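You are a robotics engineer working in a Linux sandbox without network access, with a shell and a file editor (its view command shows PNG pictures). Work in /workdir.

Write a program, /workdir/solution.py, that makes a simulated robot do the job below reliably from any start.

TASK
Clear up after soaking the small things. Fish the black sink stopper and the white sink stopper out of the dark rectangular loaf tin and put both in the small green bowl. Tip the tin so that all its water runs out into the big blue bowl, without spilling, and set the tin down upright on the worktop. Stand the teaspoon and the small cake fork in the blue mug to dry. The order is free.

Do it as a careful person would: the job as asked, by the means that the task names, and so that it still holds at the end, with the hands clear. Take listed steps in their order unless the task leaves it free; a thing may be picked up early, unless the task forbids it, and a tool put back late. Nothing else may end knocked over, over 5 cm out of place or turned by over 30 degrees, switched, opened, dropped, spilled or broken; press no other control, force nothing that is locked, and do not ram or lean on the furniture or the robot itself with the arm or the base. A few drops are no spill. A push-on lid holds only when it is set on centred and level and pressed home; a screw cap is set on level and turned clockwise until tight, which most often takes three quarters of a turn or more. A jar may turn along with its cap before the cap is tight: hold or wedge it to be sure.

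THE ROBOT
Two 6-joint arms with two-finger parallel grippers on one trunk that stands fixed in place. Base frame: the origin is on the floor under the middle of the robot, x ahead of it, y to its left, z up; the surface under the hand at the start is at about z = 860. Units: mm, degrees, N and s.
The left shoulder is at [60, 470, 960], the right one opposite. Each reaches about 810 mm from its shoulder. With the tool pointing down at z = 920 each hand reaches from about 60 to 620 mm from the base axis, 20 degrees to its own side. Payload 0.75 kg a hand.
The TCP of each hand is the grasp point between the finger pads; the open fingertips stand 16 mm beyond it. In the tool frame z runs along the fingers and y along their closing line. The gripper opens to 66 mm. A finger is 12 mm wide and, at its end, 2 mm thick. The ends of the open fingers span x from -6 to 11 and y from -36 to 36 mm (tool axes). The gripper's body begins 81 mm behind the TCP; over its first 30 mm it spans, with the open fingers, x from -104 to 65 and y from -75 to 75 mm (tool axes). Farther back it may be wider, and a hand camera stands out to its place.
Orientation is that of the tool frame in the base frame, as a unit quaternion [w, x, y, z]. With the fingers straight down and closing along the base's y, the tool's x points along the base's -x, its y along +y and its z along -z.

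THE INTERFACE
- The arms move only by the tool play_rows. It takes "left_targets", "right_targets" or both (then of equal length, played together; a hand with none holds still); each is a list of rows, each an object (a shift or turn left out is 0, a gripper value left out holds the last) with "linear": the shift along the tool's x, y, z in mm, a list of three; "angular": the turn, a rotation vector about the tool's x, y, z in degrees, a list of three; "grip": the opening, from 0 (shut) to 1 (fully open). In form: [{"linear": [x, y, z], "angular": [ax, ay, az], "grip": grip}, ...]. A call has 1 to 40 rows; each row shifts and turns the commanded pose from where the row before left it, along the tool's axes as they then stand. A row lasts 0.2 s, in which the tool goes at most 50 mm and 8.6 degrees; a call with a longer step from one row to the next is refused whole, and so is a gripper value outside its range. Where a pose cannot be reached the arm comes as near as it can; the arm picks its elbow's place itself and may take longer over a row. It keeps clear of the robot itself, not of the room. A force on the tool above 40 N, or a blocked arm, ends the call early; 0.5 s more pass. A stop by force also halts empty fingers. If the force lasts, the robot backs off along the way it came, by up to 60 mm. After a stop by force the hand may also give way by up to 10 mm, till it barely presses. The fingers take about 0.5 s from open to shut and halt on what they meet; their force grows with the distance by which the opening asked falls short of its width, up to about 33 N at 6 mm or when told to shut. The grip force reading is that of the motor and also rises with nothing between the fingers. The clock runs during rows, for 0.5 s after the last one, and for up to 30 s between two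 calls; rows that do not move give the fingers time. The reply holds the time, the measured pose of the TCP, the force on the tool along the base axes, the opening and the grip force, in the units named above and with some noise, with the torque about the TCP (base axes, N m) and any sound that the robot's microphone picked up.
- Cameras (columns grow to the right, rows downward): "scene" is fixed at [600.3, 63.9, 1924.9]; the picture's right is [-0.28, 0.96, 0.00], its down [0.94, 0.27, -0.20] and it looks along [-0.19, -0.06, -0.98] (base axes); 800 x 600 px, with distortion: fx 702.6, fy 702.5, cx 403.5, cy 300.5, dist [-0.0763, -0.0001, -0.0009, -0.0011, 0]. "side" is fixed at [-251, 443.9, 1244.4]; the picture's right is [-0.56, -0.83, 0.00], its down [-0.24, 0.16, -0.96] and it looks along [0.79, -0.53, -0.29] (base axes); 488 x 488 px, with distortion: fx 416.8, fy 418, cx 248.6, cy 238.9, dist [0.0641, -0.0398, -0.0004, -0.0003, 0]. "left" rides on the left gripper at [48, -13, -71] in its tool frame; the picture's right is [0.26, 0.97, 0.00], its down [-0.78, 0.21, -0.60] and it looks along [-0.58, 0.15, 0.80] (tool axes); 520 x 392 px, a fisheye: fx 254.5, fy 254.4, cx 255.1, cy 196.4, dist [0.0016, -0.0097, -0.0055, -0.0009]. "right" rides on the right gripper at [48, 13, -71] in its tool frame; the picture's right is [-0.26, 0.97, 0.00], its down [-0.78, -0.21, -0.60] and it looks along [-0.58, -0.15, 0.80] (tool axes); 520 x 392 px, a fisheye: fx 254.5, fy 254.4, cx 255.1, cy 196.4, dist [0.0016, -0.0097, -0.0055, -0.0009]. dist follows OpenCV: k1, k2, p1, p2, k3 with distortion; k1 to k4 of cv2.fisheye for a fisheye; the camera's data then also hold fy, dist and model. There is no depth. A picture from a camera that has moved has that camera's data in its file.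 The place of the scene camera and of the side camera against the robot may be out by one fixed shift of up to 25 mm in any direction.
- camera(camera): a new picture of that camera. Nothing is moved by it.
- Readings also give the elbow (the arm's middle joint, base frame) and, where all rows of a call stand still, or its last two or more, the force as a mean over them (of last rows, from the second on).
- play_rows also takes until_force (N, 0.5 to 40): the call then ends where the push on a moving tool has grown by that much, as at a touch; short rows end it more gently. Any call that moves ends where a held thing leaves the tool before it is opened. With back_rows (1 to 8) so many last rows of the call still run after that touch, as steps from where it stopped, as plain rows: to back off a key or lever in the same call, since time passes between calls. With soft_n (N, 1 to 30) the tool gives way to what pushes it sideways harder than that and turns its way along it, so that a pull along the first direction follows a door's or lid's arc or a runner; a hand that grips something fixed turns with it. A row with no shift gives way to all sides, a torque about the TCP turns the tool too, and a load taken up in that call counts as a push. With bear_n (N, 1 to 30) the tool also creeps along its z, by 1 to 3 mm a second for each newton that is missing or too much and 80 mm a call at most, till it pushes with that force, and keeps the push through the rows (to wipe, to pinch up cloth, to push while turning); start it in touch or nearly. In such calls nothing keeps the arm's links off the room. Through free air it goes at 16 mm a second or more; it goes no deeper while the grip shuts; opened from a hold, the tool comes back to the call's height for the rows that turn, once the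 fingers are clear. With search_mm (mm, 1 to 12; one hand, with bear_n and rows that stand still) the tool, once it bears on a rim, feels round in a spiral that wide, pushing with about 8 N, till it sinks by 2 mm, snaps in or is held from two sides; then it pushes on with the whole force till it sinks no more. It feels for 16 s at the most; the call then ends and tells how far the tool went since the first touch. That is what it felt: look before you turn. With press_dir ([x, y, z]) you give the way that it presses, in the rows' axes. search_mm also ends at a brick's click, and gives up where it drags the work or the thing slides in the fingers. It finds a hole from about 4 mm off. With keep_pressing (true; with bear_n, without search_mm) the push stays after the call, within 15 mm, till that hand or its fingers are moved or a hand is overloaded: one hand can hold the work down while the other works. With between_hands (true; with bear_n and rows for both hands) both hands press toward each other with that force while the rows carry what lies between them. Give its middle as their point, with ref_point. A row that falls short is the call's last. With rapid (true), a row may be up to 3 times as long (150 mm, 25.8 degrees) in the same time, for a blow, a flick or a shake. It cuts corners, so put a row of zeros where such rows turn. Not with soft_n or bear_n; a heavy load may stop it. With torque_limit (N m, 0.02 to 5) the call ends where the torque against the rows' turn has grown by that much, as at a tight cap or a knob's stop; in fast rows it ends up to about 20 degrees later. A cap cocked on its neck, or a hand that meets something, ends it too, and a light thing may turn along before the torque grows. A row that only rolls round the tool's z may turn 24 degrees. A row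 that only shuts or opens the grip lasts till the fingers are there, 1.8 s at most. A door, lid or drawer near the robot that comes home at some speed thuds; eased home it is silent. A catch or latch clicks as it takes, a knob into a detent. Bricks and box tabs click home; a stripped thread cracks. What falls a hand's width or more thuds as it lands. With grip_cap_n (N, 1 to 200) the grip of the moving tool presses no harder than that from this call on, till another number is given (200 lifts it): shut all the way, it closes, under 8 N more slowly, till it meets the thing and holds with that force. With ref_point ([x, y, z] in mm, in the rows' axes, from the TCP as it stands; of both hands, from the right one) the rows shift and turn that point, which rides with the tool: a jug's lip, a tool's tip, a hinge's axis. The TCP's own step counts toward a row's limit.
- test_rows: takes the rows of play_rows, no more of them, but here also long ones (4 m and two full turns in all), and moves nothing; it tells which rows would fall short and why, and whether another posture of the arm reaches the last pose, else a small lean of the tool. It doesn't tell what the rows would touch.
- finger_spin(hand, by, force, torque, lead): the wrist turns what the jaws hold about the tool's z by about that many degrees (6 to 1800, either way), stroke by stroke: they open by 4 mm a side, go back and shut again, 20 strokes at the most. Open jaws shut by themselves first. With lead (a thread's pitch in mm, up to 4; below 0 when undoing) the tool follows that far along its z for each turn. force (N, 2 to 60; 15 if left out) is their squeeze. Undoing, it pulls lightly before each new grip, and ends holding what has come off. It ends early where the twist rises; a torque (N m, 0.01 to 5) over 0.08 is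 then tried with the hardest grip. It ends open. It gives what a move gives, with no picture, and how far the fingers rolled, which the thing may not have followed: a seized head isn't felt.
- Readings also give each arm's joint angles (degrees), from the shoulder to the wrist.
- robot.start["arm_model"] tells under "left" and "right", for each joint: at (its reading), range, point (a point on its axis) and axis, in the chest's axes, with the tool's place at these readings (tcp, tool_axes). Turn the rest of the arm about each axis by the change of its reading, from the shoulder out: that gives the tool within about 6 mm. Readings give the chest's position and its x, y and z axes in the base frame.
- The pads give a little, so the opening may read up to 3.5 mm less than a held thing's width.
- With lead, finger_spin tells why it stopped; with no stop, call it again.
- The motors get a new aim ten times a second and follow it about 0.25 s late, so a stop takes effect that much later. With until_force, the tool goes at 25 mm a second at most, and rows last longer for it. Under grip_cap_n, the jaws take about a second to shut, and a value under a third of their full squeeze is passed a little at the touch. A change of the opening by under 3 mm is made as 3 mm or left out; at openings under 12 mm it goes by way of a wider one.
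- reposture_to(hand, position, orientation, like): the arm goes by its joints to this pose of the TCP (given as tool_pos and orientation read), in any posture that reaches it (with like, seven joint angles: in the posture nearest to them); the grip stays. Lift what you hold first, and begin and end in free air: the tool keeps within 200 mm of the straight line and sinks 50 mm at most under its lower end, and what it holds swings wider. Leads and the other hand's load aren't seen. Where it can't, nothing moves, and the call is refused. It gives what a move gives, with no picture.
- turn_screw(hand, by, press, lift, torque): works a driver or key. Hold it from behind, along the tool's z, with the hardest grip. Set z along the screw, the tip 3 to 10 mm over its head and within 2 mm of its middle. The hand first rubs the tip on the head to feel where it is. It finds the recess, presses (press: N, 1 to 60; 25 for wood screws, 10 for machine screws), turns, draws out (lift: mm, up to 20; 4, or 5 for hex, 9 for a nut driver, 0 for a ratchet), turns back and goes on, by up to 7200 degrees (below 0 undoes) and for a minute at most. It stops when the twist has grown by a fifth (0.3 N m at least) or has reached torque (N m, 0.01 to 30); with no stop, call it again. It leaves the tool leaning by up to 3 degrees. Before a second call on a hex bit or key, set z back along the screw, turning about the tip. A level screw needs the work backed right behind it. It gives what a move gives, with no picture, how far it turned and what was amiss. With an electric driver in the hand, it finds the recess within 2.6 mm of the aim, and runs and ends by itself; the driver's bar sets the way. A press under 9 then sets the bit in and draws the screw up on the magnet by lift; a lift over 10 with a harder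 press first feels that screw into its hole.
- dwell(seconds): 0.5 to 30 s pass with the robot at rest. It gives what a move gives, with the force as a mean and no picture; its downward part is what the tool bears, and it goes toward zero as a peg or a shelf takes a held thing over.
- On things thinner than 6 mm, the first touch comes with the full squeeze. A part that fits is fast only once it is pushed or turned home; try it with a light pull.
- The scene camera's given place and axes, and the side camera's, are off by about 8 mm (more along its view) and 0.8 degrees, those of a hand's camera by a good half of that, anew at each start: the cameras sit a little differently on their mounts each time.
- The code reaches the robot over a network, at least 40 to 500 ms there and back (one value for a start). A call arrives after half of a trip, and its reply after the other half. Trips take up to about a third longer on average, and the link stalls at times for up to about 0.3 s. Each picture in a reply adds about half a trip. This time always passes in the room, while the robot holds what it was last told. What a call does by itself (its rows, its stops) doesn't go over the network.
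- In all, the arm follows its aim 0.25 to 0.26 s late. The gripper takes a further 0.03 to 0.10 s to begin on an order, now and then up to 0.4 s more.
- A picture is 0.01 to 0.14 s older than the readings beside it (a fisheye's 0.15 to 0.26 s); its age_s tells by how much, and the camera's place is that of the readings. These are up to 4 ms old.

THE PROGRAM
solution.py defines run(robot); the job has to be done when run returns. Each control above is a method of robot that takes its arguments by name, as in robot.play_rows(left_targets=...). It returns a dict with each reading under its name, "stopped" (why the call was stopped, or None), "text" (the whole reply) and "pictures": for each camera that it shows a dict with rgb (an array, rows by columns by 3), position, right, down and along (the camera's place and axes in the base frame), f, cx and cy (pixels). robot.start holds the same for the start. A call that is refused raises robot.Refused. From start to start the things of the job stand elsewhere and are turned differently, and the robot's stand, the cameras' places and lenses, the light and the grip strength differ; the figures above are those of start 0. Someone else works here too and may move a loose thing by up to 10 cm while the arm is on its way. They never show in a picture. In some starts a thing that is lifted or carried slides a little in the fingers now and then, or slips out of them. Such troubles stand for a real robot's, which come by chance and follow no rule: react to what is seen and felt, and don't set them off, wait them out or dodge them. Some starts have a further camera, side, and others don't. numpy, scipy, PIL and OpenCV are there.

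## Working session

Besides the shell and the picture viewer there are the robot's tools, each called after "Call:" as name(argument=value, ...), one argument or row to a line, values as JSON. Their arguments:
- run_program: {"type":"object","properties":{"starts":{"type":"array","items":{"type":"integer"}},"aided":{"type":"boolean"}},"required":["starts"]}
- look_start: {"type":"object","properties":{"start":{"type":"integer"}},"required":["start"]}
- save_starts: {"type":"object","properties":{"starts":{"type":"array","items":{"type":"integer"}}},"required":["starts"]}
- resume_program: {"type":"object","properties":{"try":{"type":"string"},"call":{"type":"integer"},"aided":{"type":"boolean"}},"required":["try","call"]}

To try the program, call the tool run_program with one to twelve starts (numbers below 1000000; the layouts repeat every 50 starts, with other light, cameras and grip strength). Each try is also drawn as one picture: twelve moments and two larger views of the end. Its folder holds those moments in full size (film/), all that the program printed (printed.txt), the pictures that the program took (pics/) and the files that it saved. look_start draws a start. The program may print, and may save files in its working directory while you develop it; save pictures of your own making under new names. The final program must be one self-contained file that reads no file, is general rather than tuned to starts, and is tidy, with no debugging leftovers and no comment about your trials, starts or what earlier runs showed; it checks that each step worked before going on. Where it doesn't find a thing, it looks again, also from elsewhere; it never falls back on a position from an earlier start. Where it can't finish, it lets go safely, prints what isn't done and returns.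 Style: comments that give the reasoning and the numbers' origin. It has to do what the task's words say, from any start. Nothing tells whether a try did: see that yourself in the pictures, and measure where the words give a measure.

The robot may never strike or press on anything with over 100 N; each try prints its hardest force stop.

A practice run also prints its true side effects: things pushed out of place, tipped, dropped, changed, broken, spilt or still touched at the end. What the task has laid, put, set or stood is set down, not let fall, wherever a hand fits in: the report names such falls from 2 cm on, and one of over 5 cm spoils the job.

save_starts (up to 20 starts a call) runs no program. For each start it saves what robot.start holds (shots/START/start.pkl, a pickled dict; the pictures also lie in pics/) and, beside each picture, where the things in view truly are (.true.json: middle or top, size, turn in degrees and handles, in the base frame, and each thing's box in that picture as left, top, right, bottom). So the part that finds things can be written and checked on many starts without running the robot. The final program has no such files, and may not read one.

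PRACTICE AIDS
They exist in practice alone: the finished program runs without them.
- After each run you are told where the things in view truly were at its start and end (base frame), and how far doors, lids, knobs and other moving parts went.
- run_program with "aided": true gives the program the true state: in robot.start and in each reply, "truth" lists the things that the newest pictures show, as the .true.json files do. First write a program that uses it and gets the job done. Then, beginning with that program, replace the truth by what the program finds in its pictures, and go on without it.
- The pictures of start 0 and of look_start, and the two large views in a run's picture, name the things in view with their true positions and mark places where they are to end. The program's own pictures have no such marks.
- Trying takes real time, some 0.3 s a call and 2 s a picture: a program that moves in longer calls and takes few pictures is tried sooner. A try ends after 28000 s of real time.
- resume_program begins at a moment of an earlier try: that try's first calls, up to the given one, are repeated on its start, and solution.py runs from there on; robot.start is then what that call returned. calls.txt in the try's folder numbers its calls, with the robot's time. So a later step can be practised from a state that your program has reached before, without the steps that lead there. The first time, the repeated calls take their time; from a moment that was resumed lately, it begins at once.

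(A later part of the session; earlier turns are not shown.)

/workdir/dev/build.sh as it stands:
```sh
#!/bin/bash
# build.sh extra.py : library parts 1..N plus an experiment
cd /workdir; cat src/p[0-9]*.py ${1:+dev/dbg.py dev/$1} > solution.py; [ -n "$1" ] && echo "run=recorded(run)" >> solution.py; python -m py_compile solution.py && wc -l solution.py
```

```bash
cd /workdir; cat src/p08* src/p09* src/p10*; cat dev/dbg.py; cat dev/none.py
```

```text
# ---------------------------------------------------------------------------------------------
# The tin
# ---------------------------------------------------------------------------------------------

WALL_OPENING = 44.0
# The wall reads 3 to 4 mm. When the tin slides down, its flange parts the fingers further.
WALL_WIDTHS = (1.5, 4.6)
# The walls slope by 10 degrees and the flange stands out beyond them. At this lean the outer
# finger meets the flange and, 50 mm lower, the wall, so that the tin can't sag in the grip.
WALL_LEAN, WALL_DEPTH = 14.0, 50.0
# Heights of the tin's lowest point. It pours from 25 mm above the big bowl's rim. It is carried
# higher, since it would hang some 60 mm lower if it slid down to the fingertips.
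POUR_HEIGHT, CARRY_HEIGHT = 985.0, 1025.0
# Water that stands 25 mm deep reaches a corner's rim at 20 degrees, and since the walls slope
# the last of it has left at 80.
FIRST_TILT, LAST_TILT = 14.0, 102.0
# The tilts at which the bowl is looked at again, and the degrees a second on the way to each.
POUR_STAGES = ((26.0, 6), (40.0, 5), (58.0, 6), (80.0, 10), (LAST_TILT, 14))
TIN_CORNERS = np.array([(sx * x, sy * y, z) for sx in (1, -1) for sy in (1, -1)
                        for x, y, z in ((*TIN_HALF, TIN_TOP), (*(TIN_HALF - 16), WORKTOP))])


def tipped(tilt, way):
    """The tin's pose at this tilt, for a way to pour: (downhill, heading, swerve, x, y).

    It is tipped toward its corner in the direction `downhill`. That corner's lip stays over
    (x, y), short of it by the 25 mm that the stream carries. It points to `heading` at first, and
    turns by `swerve` on the way.
    """
    downhill, heading, swerve, x, y = np.moveaxis(way, -1, 0)
    along = np.stack([np.cos(np.radians(downhill)), np.sin(np.radians(downhill))], -1)
    lip = np.sign(along) * (TIN_HALF - 17.6) + 14 * along
    pose = (turn(z=heading + swerve * (tilt - FIRST_TILT) / (LAST_TILT - FIRST_TILT)) @ shift(-25)
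            @ turn(y=tilt) @ turn(z=-downhill) @ shift(-lip[..., 0], -lip[..., 1], -TIN_TOP))
    return shift(x, y, POUR_HEIGHT - apply(pose, TIN_CORNERS)[..., 2].min(-1)) @ pose


def plan_pour(arm, grip, lifted):
    """The way to pour with this grip, starting from the tin's pose `lifted`."""
    bowl = origin(arm.world["big bowl"])[:2]
    downhill, twist, swerve, nearer = choices(
        downhill=[a + b for a in (0, 180) for b in (-60, -45, -30, 30, 45, 60)],
        twist=np.arange(-75, 76, 15.0), swerve=np.arange(-75, 76, 25.0), nearer=[0, 20, 40, 55])
    ways = np.c_[downhill, bearing(lifted[:2, 0]) + twist + downhill, swerve,
                 bowl + nearer[:, None] * unit(SHOULDER[arm.side][:2] - bowl)]
    tilts = np.array([FIRST_TILT, 30, 50, 75, LAST_TILT])
    tools = tipped(tilts[:, None], ways) @ grip
    joints = arm.world.read_joints(arm.side, np.concatenate([0 * tools[:1] + lifted @ grip, tools]))
    travel = np.abs(np.diff(joints, axis=0)).max(-1)
    # Over a long side the water would come in a broad sheet, so the lip is best led lengthwise.
    cost = (arm.strain(tools).max(0) + (travel.sum(0) / 250)**2 + TOO_COSTLY * (travel.max(0) > 120)
            + (nearer / 45)**4 + (swerve / 120)**2 + 0.5 * np.sin(np.radians(downhill))**4)
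    few = np.argsort(cost)[:100]
    return Plan(ways[few], cost[few] + arm.crowding(tools[:, few], 5, BESIDE_TIN).max(0))


def plan_tin(arm):
    """The grip on the middle of a long wall, in the tin's frame, that is best for pouring."""
    tin = arm.world["tin"]
    lifted = shift(z=CARRY_HEIGHT - WORKTOP) @ tin
    wall, roll, slant = choices(wall=[0, 180], roll=[0, 180], slant=np.arange(-27, 28, 9.0))
    grips = (turn(z=wall) @ shift(0, TIN_HALF[1] - 4, TIN_TOP) @ turn(x=-WALL_LEAN)
             @ shift(z=-WALL_DEPTH) @ pointing(0, slant, roll) @ shift(-3, 0, -16))
    cost = (arm.strain(tin @ grips) + arm.strain(lifted @ grips) + (slant / 40)**2
            + arm.crowding(tin @ grips, WALL_OPENING, BESIDE_TIN))
    return Plan(grips, cost, lambda grip: plan_pour(arm, grip, lifted).cost)


def free_place(arm, place, grip):
    """A place for the tin near this one, with room to the other vessels."""
    x, y = choices(x=np.arange(-60, 61, 6.0), y=np.arange(-120, 121, 6.0))
    places = shift(x, y) @ place
    room = arm.world.gaps(apply(places, OUTLINE["tin"][:, 0]), BESIDE_TIN).min(-1)
    cost = shortage(room, 5, 35) + arm.strain(places @ grip) + (np.hypot(x, y) / 60)**2
    return Plan(places, cost).best("set the tin down")


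def has_slid(arm):
    return arm.opening > WALL_WIDTHS[1]


def carry_tin(arm, poses, **pace):
    arm.glide(poses, **pace)
    arm.retrim()
    if has_slid(arm):
        raise Setback("it has slid in the fingers")


def pour_out(lookout, arm, grip, lifted, way_back):
    """Tip the tin over the big bowl. Each leg that is begun adds its return to `way_back`."""
    lookout.look(arm, "big bowl")
    way = plan_pour(arm, grip, lifted).best("pour into the big bowl")
    ready = tipped(FIRST_TILT, way) @ grip
    over_bowl = arm.above(ready, CARRY_HEIGHT - POUR_HEIGHT)
    way_back.append(lifted @ grip)
    carry_tin(arm, over_bowl, speed=60, spin=12)
    way_back.append(over_bowl)
    carry_tin(arm, ready, speed=50, rest=1)
    reached = FIRST_TILT
    for tilt, spin in POUR_STAGES:
        if lookout.look(arm, "big bowl") > 15:
            raise Moved("the big bowl has moved")
        poses = tipped(np.linspace(reached, tilt, 4), way) @ grip
        way_back.append(shift(z=22) @ poses[1::-1])  # as much as it sinks when the joints turn back
        carry_tin(arm, poses[1:], speed=60, spin=spin)
        reached = tilt
    arm.play([], rest=15)  # 3 s for the last drops
    lookout.done.add("tin")


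def set_tin_down(lookout, arm, grip, place, way_back):
    for poses in way_back[::-1]:
        arm.glide(shift(z=20 * has_slid(arm)) @ poses, speed=80, spin=20)
        arm.retrim()
    if way_back:
        try:
            lookout.look(arm, "big bowl")
        except Moved:
            lookout.survey(names=ROUND)
        place = free_place(arm, place, grip)
    arm.lower(place @ grip)
    lookout.let_go(arm, WALL_OPENING)
    lookout.world.note("tin", [*origin(place)[:2], bearing(place[:2, 0])])
    arm.glide(arm.tool @ shift(z=-80))


def empty_tin(lookout, name):
    world = lookout.world
    arm, grip = lookout.size_up(name, plan_tin)
    lookout.close_in(arm, name, grip @ shift(z=[-110, -70, -40, -14, 0]), WALL_OPENING)
    lookout.take_hold(arm, name, WALL_WIDTHS, np.c_[TIN_CORNERS, np.zeros(8)])
    # The big bowl's rim may nearly overhang the tin, which therefore moves aside as it rises.
    place, way_back = free_place(arm, world[name], grip), []
    lifted = shift(z=CARRY_HEIGHT - WORKTOP) @ place
    arm.trim = np.zeros(6)
    try:
        carry_tin(arm, [shift(z=30) @ world[name] @ grip, shift(z=80) @ place @ grip], speed=50)
        carry_tin(arm, lifted @ grip, speed=50, rest=1)
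        pour_out(lookout, arm, grip, lifted, way_back)
    finally:
        if len(arm.load):
            set_tin_down(lookout, arm, grip, place, way_back)


# ---------------------------------------------------------------------------------------------
# The cutlery
# ---------------------------------------------------------------------------------------------

HANDLE_OPENING = 26.0  # 7 mm to spare on either side of a handle
HANDLE_WIDTHS = (4.0, 13.0)  # one that has rolled onto its edge reads 2 mm, and is let go again
NECK_WIDTHS = (1.0, 13.0)
# A piece is best held this far from its middle: standing in the mug, that is 25 mm above the rim.
HANDLE_SPOT = -42.0
DRAG_COST = 5.0  # a piece is only dragged about if taking it where it lies would cost more


def plan_cutlery_release(arm, grip, second):
    """The tool's pose, in the mug's frame, that stands a held piece in it head down."""
    facing, tilt = choices(facing=np.arange(0, 360, 10.0), tilt=[5, 10, 15, 20, 25])
    # The piece's top leans away from the hand, so that it falls clear of the fingers. Its tip goes
    # in on the hand's side: a head that has sagged in the grip then still finds the mug's mouth,
    # and the second piece passes the head of the first.
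    tip = shift(14, 0, MUG_FLOOR + 13) if second else shift(7, 0, MUG_FLOOR + 7)
    poses = turn(z=facing) @ tip @ turn(y=90 - tilt) @ shift(-CUTLERY_HALF, 0, -WORKTOP - 5) @ grip
    mug = arm.world["mug"]
    cost = arm.strain(mug @ poses) + arm.strain(shift(z=120) @ mug @ poses) + ((tilt - 15) / 20)**2
    few = np.argsort(cost)[:40]
    return Plan(poses[few], cost[few] + arm.crowding(mug @ poses[few], HANDLE_OPENING))


def cutlery_grips(arm, place, second, spots):
    """Grips in a piece's frame, with the fingertips on the worktop, and their cost at this place."""
    spot, lean, sway, roll = choices(spot=spots, lean=np.arange(-30, 41, 5.0), sway=[0, -4, 4, -7, 7],
                                     roll=[0, 180])
    # The hand's rail is level with the mug's rim, and swaying aside takes its end up and away.
    # But a flat handle that is pinched edge to edge rolls over from a sway of about 7 degrees on.
    # A lean lowers the rear corner of a fingertip, which is 10 mm wide, and a sway one finger.
    height = 5 * np.sin(np.radians(abs(lean))) + HANDLE_OPENING / 2 * np.sin(np.radians(abs(sway)))
    grips = shift(spot, 0, WORKTOP + height) @ turn(x=sway) @ pointing(0, lean, roll) @ shift(-3, 0, -16)
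    tools = place @ grips
    cost = (arm.strain(tools) + arm.strain(shift(z=120) @ tools) + arm.crowding(tools, HANDLE_OPENING)
            + np.abs(spot - HANDLE_SPOT)**0.5 / 3.5 + (lean / 50)**2 + (sway / 5)**4)
    if second:  # brushing the first piece does no harm, so this never forbids a grip
        cost += np.minimum(arm.crowding(tools, HANDLE_OPENING, STANDING_CUTLERY), 6)
    return grips, cost


def plan_cutlery(arm, place, second):
    """The grip that takes a piece from this place into the mug."""
    grips, cost = cutlery_grips(arm, place, second, HANDLE_SPOT + np.array([0, -14, 12]))
    return Plan(grips, cost, lambda grip: plan_cutlery_release(arm, grip, second).cost)


def plan_dragging(arm, name, goal, second):
    """Any grip, from a piece's end to its neck, with which it can be dragged to the goal."""
    spots = np.arange(-62, 11, 10.0)
    grips, cost = cutlery_grips(arm, arm.world[name], second, spots)
    return Plan(grips, np.maximum(cost, cutlery_grips(arm, goal, second, spots)[1]))


def easiest_place(lookout, name, second):
    """From where a piece is best taken: where it lies, or a free place nearby."""
    world = lookout.world
    x, y = choices(x=np.arange(-90, 91, 30.0), y=np.arange(-90, 91, 30.0))
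    own = apply(world[name], OUTLINE[name][::3, 0])
    others = np.concatenate([apply(world[other], OUTLINE[other][:, 0]) for other in world.lying - {name}])
    passed = np.concatenate([apply(shift(x * share, y * share), own) for share in (0.5, 1)], 1)
    room = np.minimum(world.gaps(passed), length(passed[:, :, None, :2] - others[:, :2]).min(-1)).min(-1)
    # The worktop's front edge isn't looked for, but it lies beyond all that stands on it.
    too_near = passed[..., 0].min(-1) < min(others[:, 0].min(), own[:, 0].min())
    cost = DRAG_COST + (np.hypot(x, y) / 80)**2 + shortage(room, 6, 40) + TOO_COSTLY * too_near
    return Plan(shift(x, y) @ world[name], cost * (np.hypot(x, y) > 0),
                lambda place: min(plan_cutlery(arm, place, second).cost for arm in lookout.arms.values())
                ).best(f"take the {name}")


def pinch(lookout, name, plan, widths):
    arm, grip = lookout.size_up(name, plan)
    lookout.close_in(arm, name, shift(z=[90, 45, 12]) @ grip, HANDLE_OPENING)
    arm.touch_down(lookout.world[name] @ grip)
    lookout.take_hold(arm, name, widths, outline_balls(name, 3))
    return arm, grip


def stand_cutlery(lookout, name):
    world, second = lookout.world, bool(lookout.done & set(CUTLERY))
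    goal = easiest_place(lookout, name, second)
    if not np.allclose(goal, world[name]):
        arm, grip = pinch(lookout, name, lambda arm: plan_dragging(arm, name, goal, second), NECK_WIDTHS)
        arm.glide([shift(z=6) @ arm.tool, shift(z=6) @ goal @ grip], speed=40)
        lookout.let_go(arm, HANDLE_OPENING)
        lookout.park(arm)
        lookout.find(name)
    arm, grip = pinch(lookout, name, lambda arm: plan_cutlery(arm, world[name], second), HANDLE_WIDTHS)
    lookout.bring(arm, "mug", lambda: plan_cutlery_release(arm, grip, second), [140, 100, 35, 0])
    lookout.let_go(arm, HANDLE_OPENING)


# ---------------------------------------------------------------------------------------------
# The job
# ---------------------------------------------------------------------------------------------

# The spoon goes into the mug first, since the fork's narrow head slips in beside it more easily.
CHORES = {**dict.fromkeys(STOPPERS, move_stopper), "tin": empty_tin, **dict.fromkeys(CUTLERY, stand_cutlery)}
ROUNDS, ATTEMPTS = 2, 4
# The change of tone, over a fiftieth of a vessel's mouth, that shows something new in it. Grain
# makes up to half of this; clear water changes the least.
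ARRIVAL = {"small bowl": 20.0, "big bowl": 7.0, "mug": 15.0}


def do_chore(lookout, name):
    """Do one chore, and see that it has worked."""
    home = HOME[name]
    lookout.find(name, home)
    before = lookout.inside(home)
    CHORES[name](lookout, name)
    lookout.done.add(name)
    lookout.withdraw()
    seen = lookout.survey()
    lookout.done -= seen - {"tin"}  # what lies about, or has fallen out again, isn't done
    after = lookout.inside(home)
    change = np.percentile(np.abs(after - before * np.median(after / before)), 98)
    if name == "tin":
        if change < ARRIVAL[home]:  # tipping it once more would bring no more water
            lookout.faults.append("the tin was tipped right over, but no water is seen in the big bowl")
    elif change < ARRIVAL[home] or name not in lookout.done:
        lookout.done.discard(name)
        raise Setback(f"it isn't seen in the {home}")


def persist(lookout, name, step):
    """Try a step till it has worked, clearing the hands away after each setback."""
    for _ in range(ATTEMPTS):
        try:
            return step()
        except (Setback, lookout.robot.Refused) as setback:
            print(f"{name}: {setback}")
            if name in lookout.world.lying:
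                lookout.doubted[name].append(lookout.world.known[name][:2])
            lookout.withdraw()
            if isinstance(setback, Lost) or name in lookout.done:
                return


def run(robot):
    lookout = Lookout(robot)
    persist(lookout, "looking round", lookout.calibrate)
    for name in list(CHORES) * ROUNDS:
        # A stopper that is still in the tin would go out with the water.
        waiting = name == "tin" and any(lookout.in_tin(stopper) for stopper in STOPPERS)
        if name not in lookout.done and not waiting:
            persist(lookout, name, lambda: do_chore(lookout, name))
    faults = lookout.faults + [f"the {name} isn't cleared" for name in CHORES if name not in lookout.done]
    if "tin" not in lookout.survey():
        faults.append("the tin isn't seen to stand upright")
    print("Not done: " + "; ".join(faults) if faults else "All done.")
np.set_printoptions(precision=1, suppress=True, linewidth=200)
import pickle as _pickle, sys as _sys
class Recorder:
    def __init__(s,robot): s.robot=robot; s.start=robot.start; s.Refused=robot.Refused; s.log=[('start',{},robot.start)]; s.meta=[None]
    def __getattr__(s,name):
        def call(**kw):
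            r=getattr(s.robot,name)(**kw); s.log.append((name,kw,r))
            f=_sys._getframe(1); st=[]; arm=None
            while f and f.f_code.co_name!='recorded_run':
                st.append('%s:%d'%(f.f_code.co_name,f.f_lineno)); f=f.f_back
            s.meta.append(st[::-1])
            return r
        return call
def recorded(fn):
    def recorded_run(robot):
        if type(robot).__name__=='Replay': return fn(robot)
        r=Recorder(robot)
        try: return fn(r)
        finally:
            _pickle.dump(r.log,open('rec.pkl','wb')); _pickle.dump(r.meta,open('meta.pkl','wb'))
    return recorded_run
import builtins as _b
def print(*a,**k): _b.print(' '.join(map(str,a)).replace('arm stopped: stopped ','')[:100])
```

```bash
cd /workdir; dev/build.sh none.py && cp solution.py dev/s032.py; rm -rf old/src_e; cp -r src old/src_e
```

```text
1472 solution.py
```

Call:
run_program(
  starts=[50,51,52,53,54,55,56,57,58,59,60,61],
  aided=true,
)

```text
start 50: the program ran to its end; ended at 375 s after 202 calls; force stops 0; side effects: none; picture: runs/032_start50/film.png
truly, at the start (base frame, mm): sink stopper middle [480.0, 330.0, 877.0], turned -90.0 degrees; cereal bowl middle [364.0, 133.0, 894.0], turned 78.0 degrees; sink stopper middle [580.0, 330.0, 877.0], turned -90.0 degrees; loaf tin middle [530.0, 330.0, 895.0], turned 0.0 degrees; serving bowl middle [595.0, 120.0, 910.0], turned -90.0 degrees; dark worktop top [660.0, 100.0, 860.0], turned -90.0 degrees; teaspoon middle [420.0, -183.0, 867.0], turned -72.0 degrees; blue mug top [550.0, -60.0, 867.0], turned 0.0 degrees; cake fork middle [490.0, -289.0, 863.0], turned 0.0 degrees; tumbler middle [430.0, -650.0, 906.0], turned -90.0 degrees; kitchen scale tare button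 middle [524.0, -685.0, 879.0], slid to -0.0 (shut 0.0, open 2.0)
truly, at the end (base frame, mm): sink stopper middle [377.0, 145.0, 884.0], turned -139.0 degrees; cereal bowl middle [364.0, 133.0, 894.0], turned 78.0 degrees; sink stopper middle [348.0, 117.0, 889.0], turned 146.0 degrees; loaf tin middle [531.0, 341.0, 895.0], turned 0.0 degrees; serving bowl middle [595.0, 120.0, 910.0], turned -90.0 degrees; dark worktop top [660.0, 100.0, 860.0], turned -90.0 degrees; teaspoon middle [568.0, -58.0, 929.0], turned -167.0 degrees; blue mug top [550.0, -60.0, 867.0], turned 0.0 degrees; cake fork middle [559.0, -50.0, 927.0], turned -80.0 degrees; tumbler middle [430.0, -650.0, 906.0], turned -90.0 degrees; kitchen scale tare button middle [524.0, -685.0, 879.0], slid to -0.0 (shut 0.0, open 2.0); kitchen scale middle [610.0, -630.0, 869.0], turned -90.0 degrees
truly, parts that move: kitchen scale tare button slides from 0 (shut) to 2 (open) mm: -0 at the start, -0 to -0 on the way, -0 at the end; right base cupboard door turns from 0 (shut) to 108 (open) degrees: 0 at the start, 0 to 0 on the way, 0 at the end; toaster browning dial turns from 0 (shut) to 250 (open) degrees: 100 at the start, 100 to 100 on the way, 100 at the end; toaster lever slides from 0 (shut) to 76 (open) mm: -0 at the start, -0 to -0 on the way, -0 at the end; toaster cancel button slides from 0 (shut) to 2 (open) mm: -0 at the start, -0 to -0 on the way, -0 at the end; kettle lid turns from 0 (shut) to 82 (open) degrees: -0 at the start, -0 to -0 on the way, -0 at the end; kettle switch turns from 0 (shut) to 14 (open) degrees: 0 at the start, 0 to 0 on the way, 0 at the end
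white stopper: the white stopper has moved
All done.

start 51: the program ran to its end; ended at 382 s after 194 calls; force stops 0; side effects: none; picture: runs/032_start51/film.png
truly, at the start (base frame, mm): sink stopper middle [480.0, 330.0, 877.0], turned -90.0 degrees; cereal bowl middle [360.0, 137.0, 894.0], turned 113.0 degrees; sink stopper middle [580.0, 330.0, 877.0], turned -90.0 degrees; loaf tin middle [530.0, 330.0, 895.0], turned 0.0 degrees; serving bowl middle [595.0, 120.0, 910.0], turned -90.0 degrees; dark worktop top [660.0, 100.0, 860.0], turned -90.0 degrees; teaspoon middle [385.0, -170.0, 867.0], turned 161.0 degrees; blue mug top [550.0, -60.0, 867.0], turned 0.0 degrees; cake fork middle [490.0, -289.0, 863.0], turned 0.0 degrees; tumbler middle [430.0, -650.0, 906.0], turned -90.0 degrees; kitchen scale tare button middle [524.0, -685.0, 879.0], slid to -0.0 (shut 0.0, open 2.0)
truly, at the end (base frame, mm): sink stopper middle [374.0, 149.0, 884.0], turned -140.0 degrees; cereal bowl middle [360.0, 137.0, 894.0], turned 113.0 degrees; sink stopper middle [340.0, 124.0, 889.0], turned -179.0 degrees; loaf tin middle [533.0, 340.0, 895.0], turned 0.0 degrees; serving bowl middle [595.0, 120.0, 910.0], turned -90.0 degrees; dark worktop top [660.0, 100.0, 860.0], turned -90.0 degrees; teaspoon middle [560.0, -41.0, 931.0], turned -105.0 degrees; blue mug top [550.0, -60.0, 867.0], turned 0.0 degrees; cake fork middle [558.0, -51.0, 928.0], turned -34.0 degrees; tumbler middle [430.0, -650.0, 906.0], turned -90.0 degrees; kitchen scale tare button middle [524.0, -685.0, 879.0], slid to -0.0 (shut 0.0, open 2.0)
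truly, parts that move: kitchen scale tare button slides from 0 (shut) to 2 (open) mm: -0 at the start, -0 to -0 on the way, -0 at the end; toaster browning dial turns from 0 (shut) to 250 (open) degrees: 100 at the start, 100 to 100 on the way, 100 at the end; right base cupboard door turns from 0 (shut) to 108 (open) degrees: 0 at the start, 0 to 0 on the way, 0 at the end; toaster cancel button slides from 0 (shut) to 2 (open) mm: -0 at the start, -0 to -0 on the way, -0 at the end; toaster lever slides from 0 (shut) to 76 (open) mm: -0 at the start, -0 to -0 on the way, -0 at the end; kettle lid turns from 0 (shut) to 82 (open) degrees: -0 at the start, -0 to -0 on the way, -0 at the end; kettle switch turns from 0 (shut) to 14 (open) degrees: 0 at the start, 0 to 0 on the way, 0 at the end
All done.

start 52: the program ran to its end; ended at 392 s after 199 calls; force stops 0; side effects: none; picture: runs/032_start52/film.png
truly, at the start (base frame, mm): sink stopper middle [480.0, 280.0, 877.0], turned -90.0 degrees; cereal bowl middle [360.0, 89.0, 894.0], turned -94.0 degrees; sink stopper middle [580.0, 280.0, 877.0], turned -90.0 degrees; loaf tin middle [530.0, 280.0, 895.0], turned 0.0 degrees; serving bowl middle [595.0, 70.0, 910.0], turned -90.0 degrees; dark worktop top [660.0, 50.0, 860.0], turned -90.0 degrees; teaspoon middle [390.0, -276.0, 867.0], turned 128.0 degrees; blue mug top [550.0, -110.0, 867.0], turned 0.0 degrees; cake fork middle [490.0, -339.0, 863.0], turned 0.0 degrees; tumbler middle [430.0, -700.0, 906.0], turned -90.0 degrees; kitchen scale tare button middle [524.0, -735.0, 879.0], slid to -0.0 (shut 0.0, open 2.0)
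truly, at the end (base frame, mm): sink stopper middle [375.0, 100.0, 884.0], turned -96.0 degrees; cereal bowl middle [360.0, 89.0, 894.0], turned -95.0 degrees; sink stopper middle [342.0, 74.0, 888.0], turned 142.0 degrees; loaf tin middle [536.0, 292.0, 895.0], turned 1.0 degrees; serving bowl middle [595.0, 70.0, 910.0], turned -90.0 degrees; dark worktop top [660.0, 50.0, 860.0], turned -90.0 degrees; teaspoon middle [574.0, -107.0, 932.0], turned -173.0 degrees; blue mug top [550.0, -110.0, 867.0], turned 0.0 degrees; cake fork middle [564.0, -109.0, 929.0], turned -79.0 degrees; tumbler middle [430.0, -700.0, 906.0], turned -90.0 degrees; kitchen scale tare button middle [524.0, -735.0, 879.0], slid to -0.0 (shut 0.0, open 2.0)
truly, parts that move: kitchen scale tare button slides from 0 (shut) to 2 (open) mm: -0 at the start, -0 to -0 on the way, -0 at the end; toaster browning dial turns from 0 (shut) to 250 (open) degrees: 100 at the start, 100 to 100 on the way, 100 at the end; right base cupboard door turns from 0 (shut) to 108 (open) degrees: 0 at the start, 0 to 0 on the way, 0 at the end; toaster lever slides from 0 (shut) to 76 (open) mm: -0 at the start, -0 to -0 on the way, -0 at the end; toaster cancel button slides from 0 (shut) to 2 (open) mm: -0 at the start, -0 to -0 on the way, -0 at the end; kettle lid turns from 0 (shut) to 82 (open) degrees: -0 at the start, -0 to -0 on the way, -0 at the end; kettle switch turns from 0 (shut) to 14 (open) degrees: 0 at the start, 0 to 0 on the way, 0 at the end
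All done.

start 53: the program ran to its end; ended at 397 s after 190 calls; force stops 0; side effects: none; picture: runs/032_start53/film.png
truly, at the start (base frame, mm): sink stopper middle [480.0, 330.0, 877.0], turned -90.0 degrees; cereal bowl middle [363.0, 14.0, 894.0], turned -2.0 degrees; sink stopper middle [580.0, 330.0, 877.0], turned -90.0 degrees; loaf tin middle [530.0, 330.0, 895.0], turned 0.0 degrees; serving bowl middle [595.0, 120.0, 910.0], turned -90.0 degrees; dark worktop top [660.0, 100.0, 860.0], turned -90.0 degrees; teaspoon middle [366.0, -102.0, 867.0], turned -2.0 degrees; blue mug top [550.0, -60.0, 867.0], turned 0.0 degrees; cake fork middle [490.0, -289.0, 863.0], turned 0.0 degrees; tumbler middle [430.0, -650.0, 906.0], turned -90.0 degrees; kitchen scale tare button middle [524.0, -685.0, 879.0], slid to -0.0 (shut 0.0, open 2.0)
truly, at the end (base frame, mm): sink stopper middle [375.0, 28.0, 884.0], turned -154.0 degrees; cereal bowl middle [363.0, 14.0, 894.0], turned -2.0 degrees; sink stopper middle [346.0, 1.0, 889.0], turned -161.0 degrees; loaf tin middle [532.0, 348.0, 895.0], turned 0.0 degrees; serving bowl middle [595.0, 120.0, 910.0], turned -90.0 degrees; dark worktop top [660.0, 100.0, 860.0], turned -90.0 degrees; teaspoon middle [552.0, -42.0, 929.0], turned -115.0 degrees; blue mug top [550.0, -60.0, 867.0], turned 0.0 degrees; cake fork middle [555.0, -51.0, 927.0], turned -5.0 degrees; tumbler middle [430.0, -650.0, 906.0], turned -90.0 degrees; kitchen scale tare button middle [524.0, -685.0, 879.0], slid to -0.0 (shut 0.0, open 2.0); kitchen scale middle [610.0, -630.0, 869.0], turned -90.0 degrees
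truly, parts that move: kitchen scale tare button slides from 0 (shut) to 2 (open) mm: -0 at the start, -0 to -0 on the way, -0 at the end; toaster browning dial turns from 0 (shut) to 250 (open) degrees: 100 at the start, 100 to 100 on the way, 100 at the end; right base cupboard door turns from 0 (shut) to 108 (open) degrees: 0 at the start, 0 to 0 on the way, 0 at the end; toaster cancel button slides from 0 (shut) to 2 (open) mm: -0 at the start, -0 to -0 on the way, -0 at the end; toaster lever slides from 0 (shut) to 76 (open) mm: -0 at the start, -0 to -0 on the way, -0 at the end; kettle lid turns from 0 (shut) to 82 (open) degrees: -0 at the start, -0 to -0 on the way, -0 at the end; kettle switch turns from 0 (shut) to 14 (open) degrees: 0 at the start, 0 to 0 on the way, 0 at the end; top drawer slides from 0 (shut) to 595 (open) mm: 0 at the start, 0 to 0 on the way, 0 at the end
All done.

start 54: the program ran to its end; ended at 352 s after 192 calls; force stops 0; side effects: none; picture: runs/032_start54/film.png
truly, at the start (base frame, mm): sink stopper middle [430.0, 180.0, 877.0], turned -90.0 degrees; cereal bowl middle [313.0, -1.0, 894.0], turned -100.0 degrees; sink stopper middle [530.0, 180.0, 877.0], turned -90.0 degrees; loaf tin middle [480.0, 180.0, 895.0], turned 0.0 degrees; serving bowl middle [545.0, -30.0, 910.0], turned -90.0 degrees; dark worktop top [610.0, -50.0, 860.0], turned -90.0 degrees; teaspoon middle [328.0, -270.0, 867.0], turned 118.0 degrees; cake fork middle [440.0, -439.0, 863.0], turned 0.0 degrees; toaster browning dial middle [612.0, 550.0, 898.0], turned to 100.0 degrees (shut 0.0, open 250.0); mug middle [518.0, -210.0, 907.0], turned 0.0 degrees; toaster cancel button middle [615.0, 610.0, 898.0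], slid to -0.0 (shut 0.0, open 2.0); tumbler middle [380.0, -800.0, 906.0], turned -90.0 degrees; slice of bread middle [614.0, -361.0, 873.0]; side plate middle [615.0, -360.0, 870.0], turned -90.0 degrees
truly, at the end (base frame, mm): sink stopper middle [328.0, 7.0, 884.0], turned -151.0 degrees; cereal bowl middle [313.0, -1.0, 894.0], turned -99.0 degrees; sink stopper middle [293.0, -9.0, 889.0], turned 163.0 degrees; loaf tin middle [485.0, 195.0, 895.0], turned 0.0 degrees; serving bowl middle [545.0, -30.0, 910.0], turned -90.0 degrees; dark worktop top [610.0, -50.0, 860.0], turned -90.0 degrees; teaspoon middle [519.0, -208.0, 929.0], turned 160.0 degrees; blue mug top [500.0, -210.0, 867.0], turned 0.0 degrees; cake fork middle [503.0, -199.0, 925.0], turned -37.0 degrees; tumbler middle [380.0, -800.0, 906.0], turned -90.0 degrees; kitchen scale tare button middle [474.0, -835.0, 879.0], slid to -0.0 (shut 0.0, open 2.0); toaster browning dial middle [612.0, 550.0, 898.0], turned to 100.0 degrees (shut 0.0, open 250.0); toaster cancel button middle [615.0, 610.0, 898.0], slid to -0.0 (shut 0.0, open 2.0)
truly, parts that move: toaster browning dial turns from 0 (shut) to 250 (open) degrees: 100 at the start, 100 to 100 on the way, 100 at the end; toaster cancel button slides from 0 (shut) to 2 (open) mm: -0 at the start, -0 to -0 on the way, -0 at the end; toaster lever slides from 0 (shut) to 76 (open) mm: -0 at the start, -0 to -0 on the way, -0 at the end; kitchen scale tare button slides from 0 (shut) to 2 (open) mm: -0 at the start, -0 to -0 on the way, -0 at the end; kettle switch turns from 0 (shut) to 14 (open) degrees: 0 at the start, 0 to 0 on the way, 0 at the end; right base cupboard door turns from 0 (shut) to 108 (open) degrees: 0 at the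 start, 0 to 0 on the way, 0 at the end; kettle lid turns from 0 (shut) to 82 (open) degrees: -0 at the start, -0 to -0 on the way, -0 at the end; second drawer slides from 0 (shut) to 595 (open) mm: 0 at the start, 0 to 0 on the way, 0 at the end
All done.

start 55: the program ran to its end; ended at 360 s after 194 calls; force stops 0; side effects: none; picture: runs/032_start55/film.png
truly, at the start (base frame, mm): sink stopper middle [530.0, 280.0, 877.0], turned -90.0 degrees; cereal bowl middle [450.0, 70.0, 894.0], turned -90.0 degrees; sink stopper middle [630.0, 280.0, 877.0], turned -90.0 degrees; loaf tin middle [580.0, 280.0, 895.0], turned 0.0 degrees; serving bowl middle [645.0, 70.0, 910.0], turned -90.0 degrees; dark worktop top [710.0, 50.0, 860.0], turned -90.0 degrees; teaspoon middle [445.0, -141.0, 867.0], turned -82.0 degrees; blue mug top [553.0, -124.0, 867.0], turned -107.0 degrees; cake fork middle [540.0, -339.0, 863.0], turned 0.0 degrees; tumbler middle [480.0, -700.0, 906.0], turned -90.0 degrees
truly, at the end (base frame, mm): sink stopper middle [463.0, 82.0, 884.0], turned 179.0 degrees; cereal bowl middle [450.0, 70.0, 894.0], turned -90.0 degrees; sink stopper middle [434.0, 54.0, 890.0], turned -165.0 degrees; loaf tin middle [582.0, 296.0, 895.0], turned 2.0 degrees; serving bowl middle [645.0, 70.0, 910.0], turned -90.0 degrees; dark worktop top [710.0, 50.0, 860.0], turned -90.0 degrees; teaspoon middle [573.0, -126.0, 930.0], turned 171.0 degrees; blue mug top [553.0, -124.0, 867.0], turned -107.0 degrees; cake fork middle [562.0, -127.0, 926.0], turned -99.0 degrees; tumbler middle [480.0, -700.0, 906.0], turned -90.0 degrees
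truly, parts that move: toaster browning dial turns from 0 (shut) to 250 (open) degrees: 100 at the start, 100 to 100 on the way, 100 at the end; right base cupboard door turns from 0 (shut) to 108 (open) degrees: 0 at the start, 0 to 0 on the way, 0 at the end; toaster cancel button slides from 0 (shut) to 2 (open) mm: -0 at the start, -0 to -0 on the way, -0 at the end; toaster lever slides from 0 (shut) to 76 (open) mm: -0 at the start, -0 to -0 on the way, -0 at the end; kettle lid turns from 0 (shut) to 82 (open) degrees: -0 at the start, -0 to -0 on the way, -0 at the end; kettle switch turns from 0 (shut) to 14 (open) degrees: 0 at the start, 0 to 0 on the way, 0 at the end
All done.

start 56: the program ran to its end; ended at 352 s after 192 calls; force stops 0; side effects: none; picture: runs/032_start56/film.png
truly, at the start (base frame, mm): sink stopper middle [480.0, 380.0, 877.0], turned -90.0 degrees; cereal bowl middle [400.0, 170.0, 894.0], turned -90.0 degrees; sink stopper middle [580.0, 380.0, 877.0], turned -90.0 degrees; loaf tin middle [530.0, 380.0, 895.0], turned 0.0 degrees; serving bowl middle [595.0, 170.0, 910.0], turned -90.0 degrees; dark worktop top [660.0, 150.0, 860.0], turned -90.0 degrees; teaspoon middle [393.0, -160.0, 867.0], turned 158.0 degrees; blue mug top [410.0, -14.0, 867.0], turned 106.0 degrees; cake fork middle [490.0, -239.0, 863.0], turned 0.0 degrees; tumbler middle [430.0, -600.0, 906.0], turned -90.0 degrees; kitchen scale tare button middle [524.0, -635.0, 879.0], slid to -0.0 (shut 0.0, open 2.0); mug middle [405.0, 3.0, 907.0], turned 106.0 degrees; kitchen scale middle [610.0, -580.0, 869.0], turned -90.0 degrees
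truly, at the end (base frame, mm): sink stopper middle [412.0, 183.0, 884.0], turned -132.0 degrees; cereal bowl middle [400.0, 170.0, 894.0], turned -90.0 degrees; sink stopper middle [387.0, 151.0, 890.0], turned -176.0 degrees; loaf tin middle [539.0, 392.0, 895.0], turned 1.0 degrees; serving bowl middle [595.0, 170.0, 910.0], turned -90.0 degrees; dark worktop top [660.0, 150.0, 860.0], turned -90.0 degrees; teaspoon middle [426.0, -3.0, 929.0], turned -176.0 degrees; blue mug top [410.0, -14.0, 867.0], turned 106.0 degrees; cake fork middle [405.0, -4.0, 925.0], turned 22.0 degrees; tumbler middle [430.0, -600.0, 906.0], turned -90.0 degrees; kitchen scale tare button middle [524.0, -635.0, 879.0], slid to -0.0 (shut 0.0, open 2.0)
truly, parts that move: kitchen scale tare button slides from 0 (shut) to 2 (open) mm: -0 at the start, -0 to -0 on the way, -0 at the end; toaster browning dial turns from 0 (shut) to 250 (open) degrees: 100 at the start, 100 to 100 on the way, 100 at the end; right base cupboard door turns from 0 (shut) to 108 (open) degrees: 0 at the start, 0 to 0 on the way, 0 at the end; toaster lever slides from 0 (shut) to 76 (open) mm: -0 at the start, -0 to -0 on the way, -0 at the end; toaster cancel button slides from 0 (shut) to 2 (open) mm: -0 at the start, -0 to -0 on the way, -0 at the end; kettle lid turns from 0 (shut) to 82 (open) degrees: -0 at the start, -0 to -0 on the way, -0 at the end; kettle switch turns from 0 (shut) to 14 (open) degrees: 0 at the start, 0 to 0 on the way, 0 at the end
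All done.

start 57: the program ran to its end; ended at 343 s after 192 calls; force stops 0; side effects: none; picture: runs/032_start57/film.png
truly, at the start (base frame, mm): sink stopper middle [480.0, 380.0, 877.0], turned -90.0 degrees; cereal bowl middle [379.0, 118.0, 894.0], turned -180.0 degrees; sink stopper middle [580.0, 380.0, 877.0], turned -90.0 degrees; loaf tin middle [530.0, 380.0, 895.0], turned 0.0 degrees; serving bowl middle [595.0, 170.0, 910.0], turned -90.0 degrees; dark worktop top [660.0, 150.0, 860.0], turned -90.0 degrees; teaspoon middle [402.0, -164.0, 867.0], turned 43.0 degrees; blue mug top [494.0, -30.0, 867.0], turned 171.0 degrees; cake fork middle [490.0, -239.0, 863.0], turned 0.0 degrees; tumbler middle [430.0, -600.0, 906.0], turned -90.0 degrees; kitchen scale tare button middle [524.0, -635.0, 879.0], slid to -0.0 (shut 0.0, open 2.0); kitchen scale middle [610.0, -580.0, 869.0], turned -90.0 degrees; mug middle [476.0, -27.0, 907.0], turned 171.0 degrees
truly, at the end (base frame, mm): sink stopper middle [396.0, 131.0, 885.0], turned -138.0 degrees; cereal bowl middle [379.0, 118.0, 894.0], turned -180.0 degrees; sink stopper middle [362.0, 107.0, 888.0], turned 175.0 degrees; loaf tin middle [531.0, 397.0, 895.0], turned 1.0 degrees; serving bowl middle [595.0, 170.0, 910.0], turned -90.0 degrees; dark worktop top [660.0, 150.0, 860.0], turned -90.0 degrees; teaspoon middle [498.0, -10.0, 930.0], turned -101.0 degrees; cake fork middle [497.0, -21.0, 927.0], turned -16.0 degrees; tumbler middle [430.0, -600.0, 906.0], turned -90.0 degrees; kitchen scale tare button middle [524.0, -635.0, 879.0], slid to -0.0 (shut 0.0, open 2.0)
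truly, parts that move: kitchen scale tare button slides from 0 (shut) to 2 (open) mm: -0 at the start, -0 to -0 on the way, -0 at the end; toaster browning dial turns from 0 (shut) to 250 (open) degrees: 100 at the start, 100 to 100 on the way, 100 at the end; right base cupboard door turns from 0 (shut) to 108 (open) degrees: 0 at the start, 0 to 0 on the way, 0 at the end; toaster lever slides from 0 (shut) to 76 (open) mm: -0 at the start, -0 to -0 on the way, -0 at the end; toaster cancel button slides from 0 (shut) to 2 (open) mm: -0 at the start, -0 to -0 on the way, -0 at the end; kettle lid turns from 0 (shut) to 82 (open) degrees: -0 at the start, -0 to -0 on the way, -0 at the end; top drawer slides from 0 (shut) to 595 (open) mm: 0 at the start, 0 to 0 on the way, 0 at the end; kettle switch turns from 0 (shut) to 14 (open) degrees: 0 at the start, 0 to 0 on the way, 0 at the end
All done.

start 58: the program ran to its end; ended at 415 s after 190 calls; force stops 0; side effects: none; picture: runs/032_start58/film.png
truly, at the start (base frame, mm): sink stopper middle [480.0, 330.0, 877.0], turned -90.0 degrees; cereal bowl middle [400.0, 120.0, 894.0], turned -90.0 degrees; sink stopper middle [580.0, 330.0, 877.0], turned -90.0 degrees; loaf tin middle [530.0, 330.0, 895.0], turned 0.0 degrees; serving bowl middle [595.0, 120.0, 910.0], turned -90.0 degrees; dark worktop top [660.0, 100.0, 860.0], turned -90.0 degrees; teaspoon middle [392.0, -119.0, 867.0], turned -141.0 degrees; blue mug top [550.0, -60.0, 867.0], turned 0.0 degrees; cake fork middle [490.0, -289.0, 863.0], turned 0.0 degrees; tumbler middle [430.0, -650.0, 906.0], turned -90.0 degrees; kitchen scale tare button middle [524.0, -685.0, 879.0], slid to -0.0 (shut 0.0, open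 2.0)
truly, at the end (base frame, mm): sink stopper middle [414.0, 133.0, 885.0], turned -120.0 degrees; cereal bowl middle [400.0, 120.0, 894.0], turned -90.0 degrees; sink stopper middle [384.0, 106.0, 889.0], turned -166.0 degrees; loaf tin middle [530.0, 347.0, 895.0], turned 1.0 degrees; serving bowl middle [595.0, 120.0, 910.0], turned -90.0 degrees; dark worktop top [660.0, 100.0, 860.0], turned -90.0 degrees; teaspoon middle [570.0, -63.0, 929.0], turned -175.0 degrees; blue mug top [550.0, -60.0, 867.0], turned 0.0 degrees; cake fork middle [560.0, -59.0, 926.0], turned -96.0 degrees; tumbler middle [430.0, -650.0, 906.0], turned -90.0 degrees; kitchen scale tare button middle [524.0, -685.0, 879.0], slid to -0.0 (shut 0.0, open 2.0)
truly, parts that move: kitchen scale tare button slides from 0 (shut) to 2 (open) mm: -0 at the start, -0 to -0 on the way, -0 at the end; toaster browning dial turns from 0 (shut) to 250 (open) degrees: 100 at the start, 100 to 100 on the way, 100 at the end; right base cupboard door turns from 0 (shut) to 108 (open) degrees: 0 at the start, 0 to 0 on the way, 0 at the end; toaster lever slides from 0 (shut) to 76 (open) mm: -0 at the start, -0 to -0 on the way, -0 at the end; toaster cancel button slides from 0 (shut) to 2 (open) mm: -0 at the start, -0 to -0 on the way, -0 at the end; kettle lid turns from 0 (shut) to 82 (open) degrees: -0 at the start, -0 to -0 on the way, -0 at the end; kettle switch turns from 0 (shut) to 14 (open) degrees: 0 at the start, 0 to 0 on the way, 0 at the end; top drawer slides from 0 (shut) to 595 (open) mm: 0 at the start, 0 to 0 on the way, 0 at the end
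All done.

start 59: the program ran to its end; ended at 538 s after 270 calls; force stops 0; side effects: none; picture: runs/032_start59/film.png
truly, at the start (base frame, mm): sink stopper middle [430.0, 380.0, 877.0], turned -90.0 degrees; cereal bowl middle [317.0, 198.0, 894.0], turned -93.0 degrees; sink stopper middle [530.0, 380.0, 877.0], turned -90.0 degrees; loaf tin middle [480.0, 380.0, 895.0], turned 0.0 degrees; serving bowl middle [545.0, 170.0, 910.0], turned -90.0 degrees; dark worktop top [610.0, 150.0, 860.0], turned -90.0 degrees; teaspoon middle [378.0, 36.0, 867.0], turned 98.0 degrees; blue mug top [500.0, -10.0, 867.0], turned 0.0 degrees; cake fork middle [440.0, -239.0, 863.0], turned 0.0 degrees; tumbler middle [380.0, -600.0, 906.0], turned -90.0 degrees; kitchen scale tare button middle [474.0, -635.0, 879.0], slid to -0.0 (shut 0.0, open 2.0); kitchen scale middle [560.0, -580.0, 869.0], turned -90.0 degrees
truly, at the end (base frame, mm): sink stopper middle [332.0, 210.0, 885.0], turned -152.0 degrees; cereal bowl middle [317.0, 198.0, 894.0], turned -93.0 degrees; sink stopper middle [300.0, 183.0, 889.0], turned -107.0 degrees; loaf tin middle [485.0, 394.0, 895.0], turned 0.0 degrees; serving bowl middle [545.0, 170.0, 910.0], turned -90.0 degrees; dark worktop top [610.0, 150.0, 860.0], turned -90.0 degrees; teaspoon middle [448.0, 49.0, 867.0], turned 91.0 degrees; blue mug top [512.0, -1.0, 867.0], turned -5.0 degrees; cake fork middle [530.0, 14.0, 932.0], turned -56.0 degrees; tumbler middle [380.0, -600.0, 906.0], turned -90.0 degrees; kitchen scale tare button middle [474.0, -635.0, 879.0], slid to -0.0 (shut 0.0, open 2.0); kitchen scale middle [560.0, -580.0, 869.0], turned -90.0 degrees
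truly, parts that move: kitchen scale tare button slides from 0 (shut) to 2 (open) mm: -0 at the start, -0 to -0 on the way, -0 at the end; toaster browning dial turns from 0 (shut) to 250 (open) degrees: 100 at the start, 100 to 100 on the way, 100 at the end; top drawer slides from 0 (shut) to 595 (open) mm: 0 at the start, 0 to 0 on the way, 0 at the end; right base cupboard door turns from 0 (shut) to 108 (open) degrees: 0 at the start, 0 to 0 on the way, 0 at the end; toaster cancel button slides from 0 (shut) to 2 (open) mm: -0 at the start, -0 to -0 on the way, -0 at the end; toaster lever slides from 0 (shut) to 76 (open) mm: -0 at the start, -0 to -0 on the way, -0 at the end; kettle lid turns from 0 (shut) to 82 (open) degrees: -0 at the start, -0 to -0 on the way, -0 at the end; kettle switch turns from 0 (shut) to 14 (open) degrees: 0 at the start, 0 to 0 on the way, 0 at the end
spoon: it has slipped out of the left hand
spoon: it has slipped out of the right hand
spoon: there is no way to take the spoon
spoon: the fingers didn't get hold of the spoon
spoon: the fingers didn't get hold of the spoon
spoon: there is no way to take the spoon
spoon: the fingers didn't get hold of the spoon
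spoon: the spoon has moved
Not done: the spoon isn't cleared

start 60: the program ran to its end; ended at 545 s after 251 calls; force stops 0; side effects: none; picture: runs/032_start60/film.png
truly, at the start (base frame, mm): sink stopper middle [480.0, 330.0, 877.0], turned -90.0 degrees; cereal bowl middle [370.0, 65.0, 894.0], turned -9.0 degrees; sink stopper middle [580.0, 330.0, 877.0], turned -90.0 degrees; loaf tin middle [530.0, 330.0, 895.0], turned 0.0 degrees; serving bowl middle [595.0, 120.0, 910.0], turned -90.0 degrees; dark worktop top [660.0, 100.0, 860.0], turned -90.0 degrees; teaspoon middle [425.0, -101.0, 867.0], turned 123.0 degrees; blue mug top [550.0, -60.0, 867.0], turned 0.0 degrees; cake fork middle [490.0, -289.0, 863.0], turned 0.0 degrees; tumbler middle [430.0, -650.0, 906.0], turned -90.0 degrees; kitchen scale tare button middle [524.0, -685.0, 879.0], slid to -0.0 (shut 0.0, open 2.0)
truly, at the end (base frame, mm): sink stopper middle [383.0, 78.0, 885.0], turned -100.0 degrees; cereal bowl middle [370.0, 65.0, 894.0], turned -9.0 degrees; sink stopper middle [353.0, 53.0, 889.0], turned -176.0 degrees; loaf tin middle [530.0, 347.0, 895.0], turned 1.0 degrees; serving bowl middle [595.0, 120.0, 910.0], turned -90.0 degrees; dark worktop top [660.0, 100.0, 860.0], turned -90.0 degrees; teaspoon middle [555.0, -1.0, 868.0], turned -23.0 degrees; blue mug top [552.0, -61.0, 867.0], turned -6.0 degrees; cake fork middle [567.0, -44.0, 932.0], turned -34.0 degrees; tumbler middle [430.0, -650.0, 906.0], turned -90.0 degrees; kitchen scale tare button middle [524.0, -685.0, 879.0], slid to -0.0 (shut 0.0, open 2.0)
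truly, parts that move: kitchen scale tare button slides from 0 (shut) to 2 (open) mm: -0 at the start, -0 to -0 on the way, -0 at the end; toaster browning dial turns from 0 (shut) to 250 (open) degrees: 100 at the start, 100 to 100 on the way, 100 at the end; right base cupboard door turns from 0 (shut) to 108 (open) degrees: 0 at the start, 0 to 0 on the way, 0 at the end; toaster lever slides from 0 (shut) to 76 (open) mm: -0 at the start, -0 to -0 on the way, -0 at the end; toaster cancel button slides from 0 (shut) to 2 (open) mm: -0 at the start, -0 to -0 on the way, -0 at the end; kettle lid turns from 0 (shut) to 82 (open) degrees: -0 at the start, -0 to -0 on the way, -0 at the end; kettle switch turns from 0 (shut) to 14 (open) degrees: 0 at the start, 0 to 0 on the way, 0 at the end; top drawer slides from 0 (shut) to 595 (open) mm: 0 at the start, 0 to 0 on the way, 0 at the end
spoon: it isn't seen in the mug
spoon: there is no way to take the spoon
spoon: there is no way to take the spoon
spoon: there is no way to take the spoon
spoon: there is no way to take the spoon
spoon: there is no way to take the spoon
spoon: there is no way to take the spoon
spoon: the spoon isn't where it was
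Not done: the spoon isn't cleared

start 61: the program ran to its end; ended at 391 s after 192 calls; force stops 0; side effects: none; picture: runs/032_start61/film.png
truly, at the start (base frame, mm): sink stopper middle [480.0, 280.0, 877.0], turned -90.0 degrees; cereal bowl middle [367.0, -17.0, 894.0], turned -11.0 degrees; sink stopper middle [580.0, 280.0, 877.0], turned -90.0 degrees; loaf tin middle [530.0, 280.0, 895.0], turned 0.0 degrees; serving bowl middle [595.0, 70.0, 910.0], turned -90.0 degrees; dark worktop top [660.0, 50.0, 860.0], turned -90.0 degrees; teaspoon middle [385.0, -184.0, 867.0], turned 46.0 degrees; blue mug top [550.0, -110.0, 867.0], turned 0.0 degrees; cake fork middle [490.0, -339.0, 863.0], turned 0.0 degrees; tumbler middle [430.0, -700.0, 906.0], turned -90.0 degrees; kitchen scale tare button middle [524.0, -735.0, 879.0], slid to -0.0 (shut 0.0, open 2.0)
truly, at the end (base frame, mm): sink stopper middle [382.0, -7.0, 884.0], turned -177.0 degrees; cereal bowl middle [367.0, -17.0, 894.0], turned -11.0 degrees; sink stopper middle [348.0, -29.0, 890.0], turned -150.0 degrees; loaf tin middle [533.0, 293.0, 895.0], turned 1.0 degrees; serving bowl middle [595.0, 70.0, 910.0], turned -90.0 degrees; dark worktop top [660.0, 50.0, 860.0], turned -90.0 degrees; teaspoon middle [569.0, -106.0, 930.0], turned -175.0 degrees; blue mug top [550.0, -110.0, 867.0], turned 0.0 degrees; cake fork middle [561.0, -111.0, 927.0], turned -78.0 degrees; tumbler middle [430.0, -700.0, 906.0], turned -90.0 degrees; kitchen scale tare button middle [524.0, -735.0, 879.0], slid to -0.0 (shut 0.0, open 2.0)
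truly, parts that move: kitchen scale tare button slides from 0 (shut) to 2 (open) mm: -0 at the start, -0 to -0 on the way, -0 at the end; toaster browning dial turns from 0 (shut) to 250 (open) degrees: 100 at the start, 100 to 100 on the way, 100 at the end; right base cupboard door turns from 0 (shut) to 108 (open) degrees: 0 at the start, 0 to 0 on the way, 0 at the end; toaster lever slides from 0 (shut) to 76 (open) mm: -0 at the start, -0 to -0 on the way, -0 at the end; toaster cancel button slides from 0 (shut) to 2 (open) mm: -0 at the start, -0 to -0 on the way, -0 at the end; kettle lid turns from 0 (shut) to 82 (open) degrees: -0 at the start, -0 to -0 on the way, -0 at the end; kettle switch turns from 0 (shut) to 14 (open) degrees: 0 at the start, 0 to 0 on the way, 0 at the end; top drawer slides from 0 (shut) to 595 (open) mm: 0 at the start, 0 to 0 on the way, 0 at the end
All done.
```

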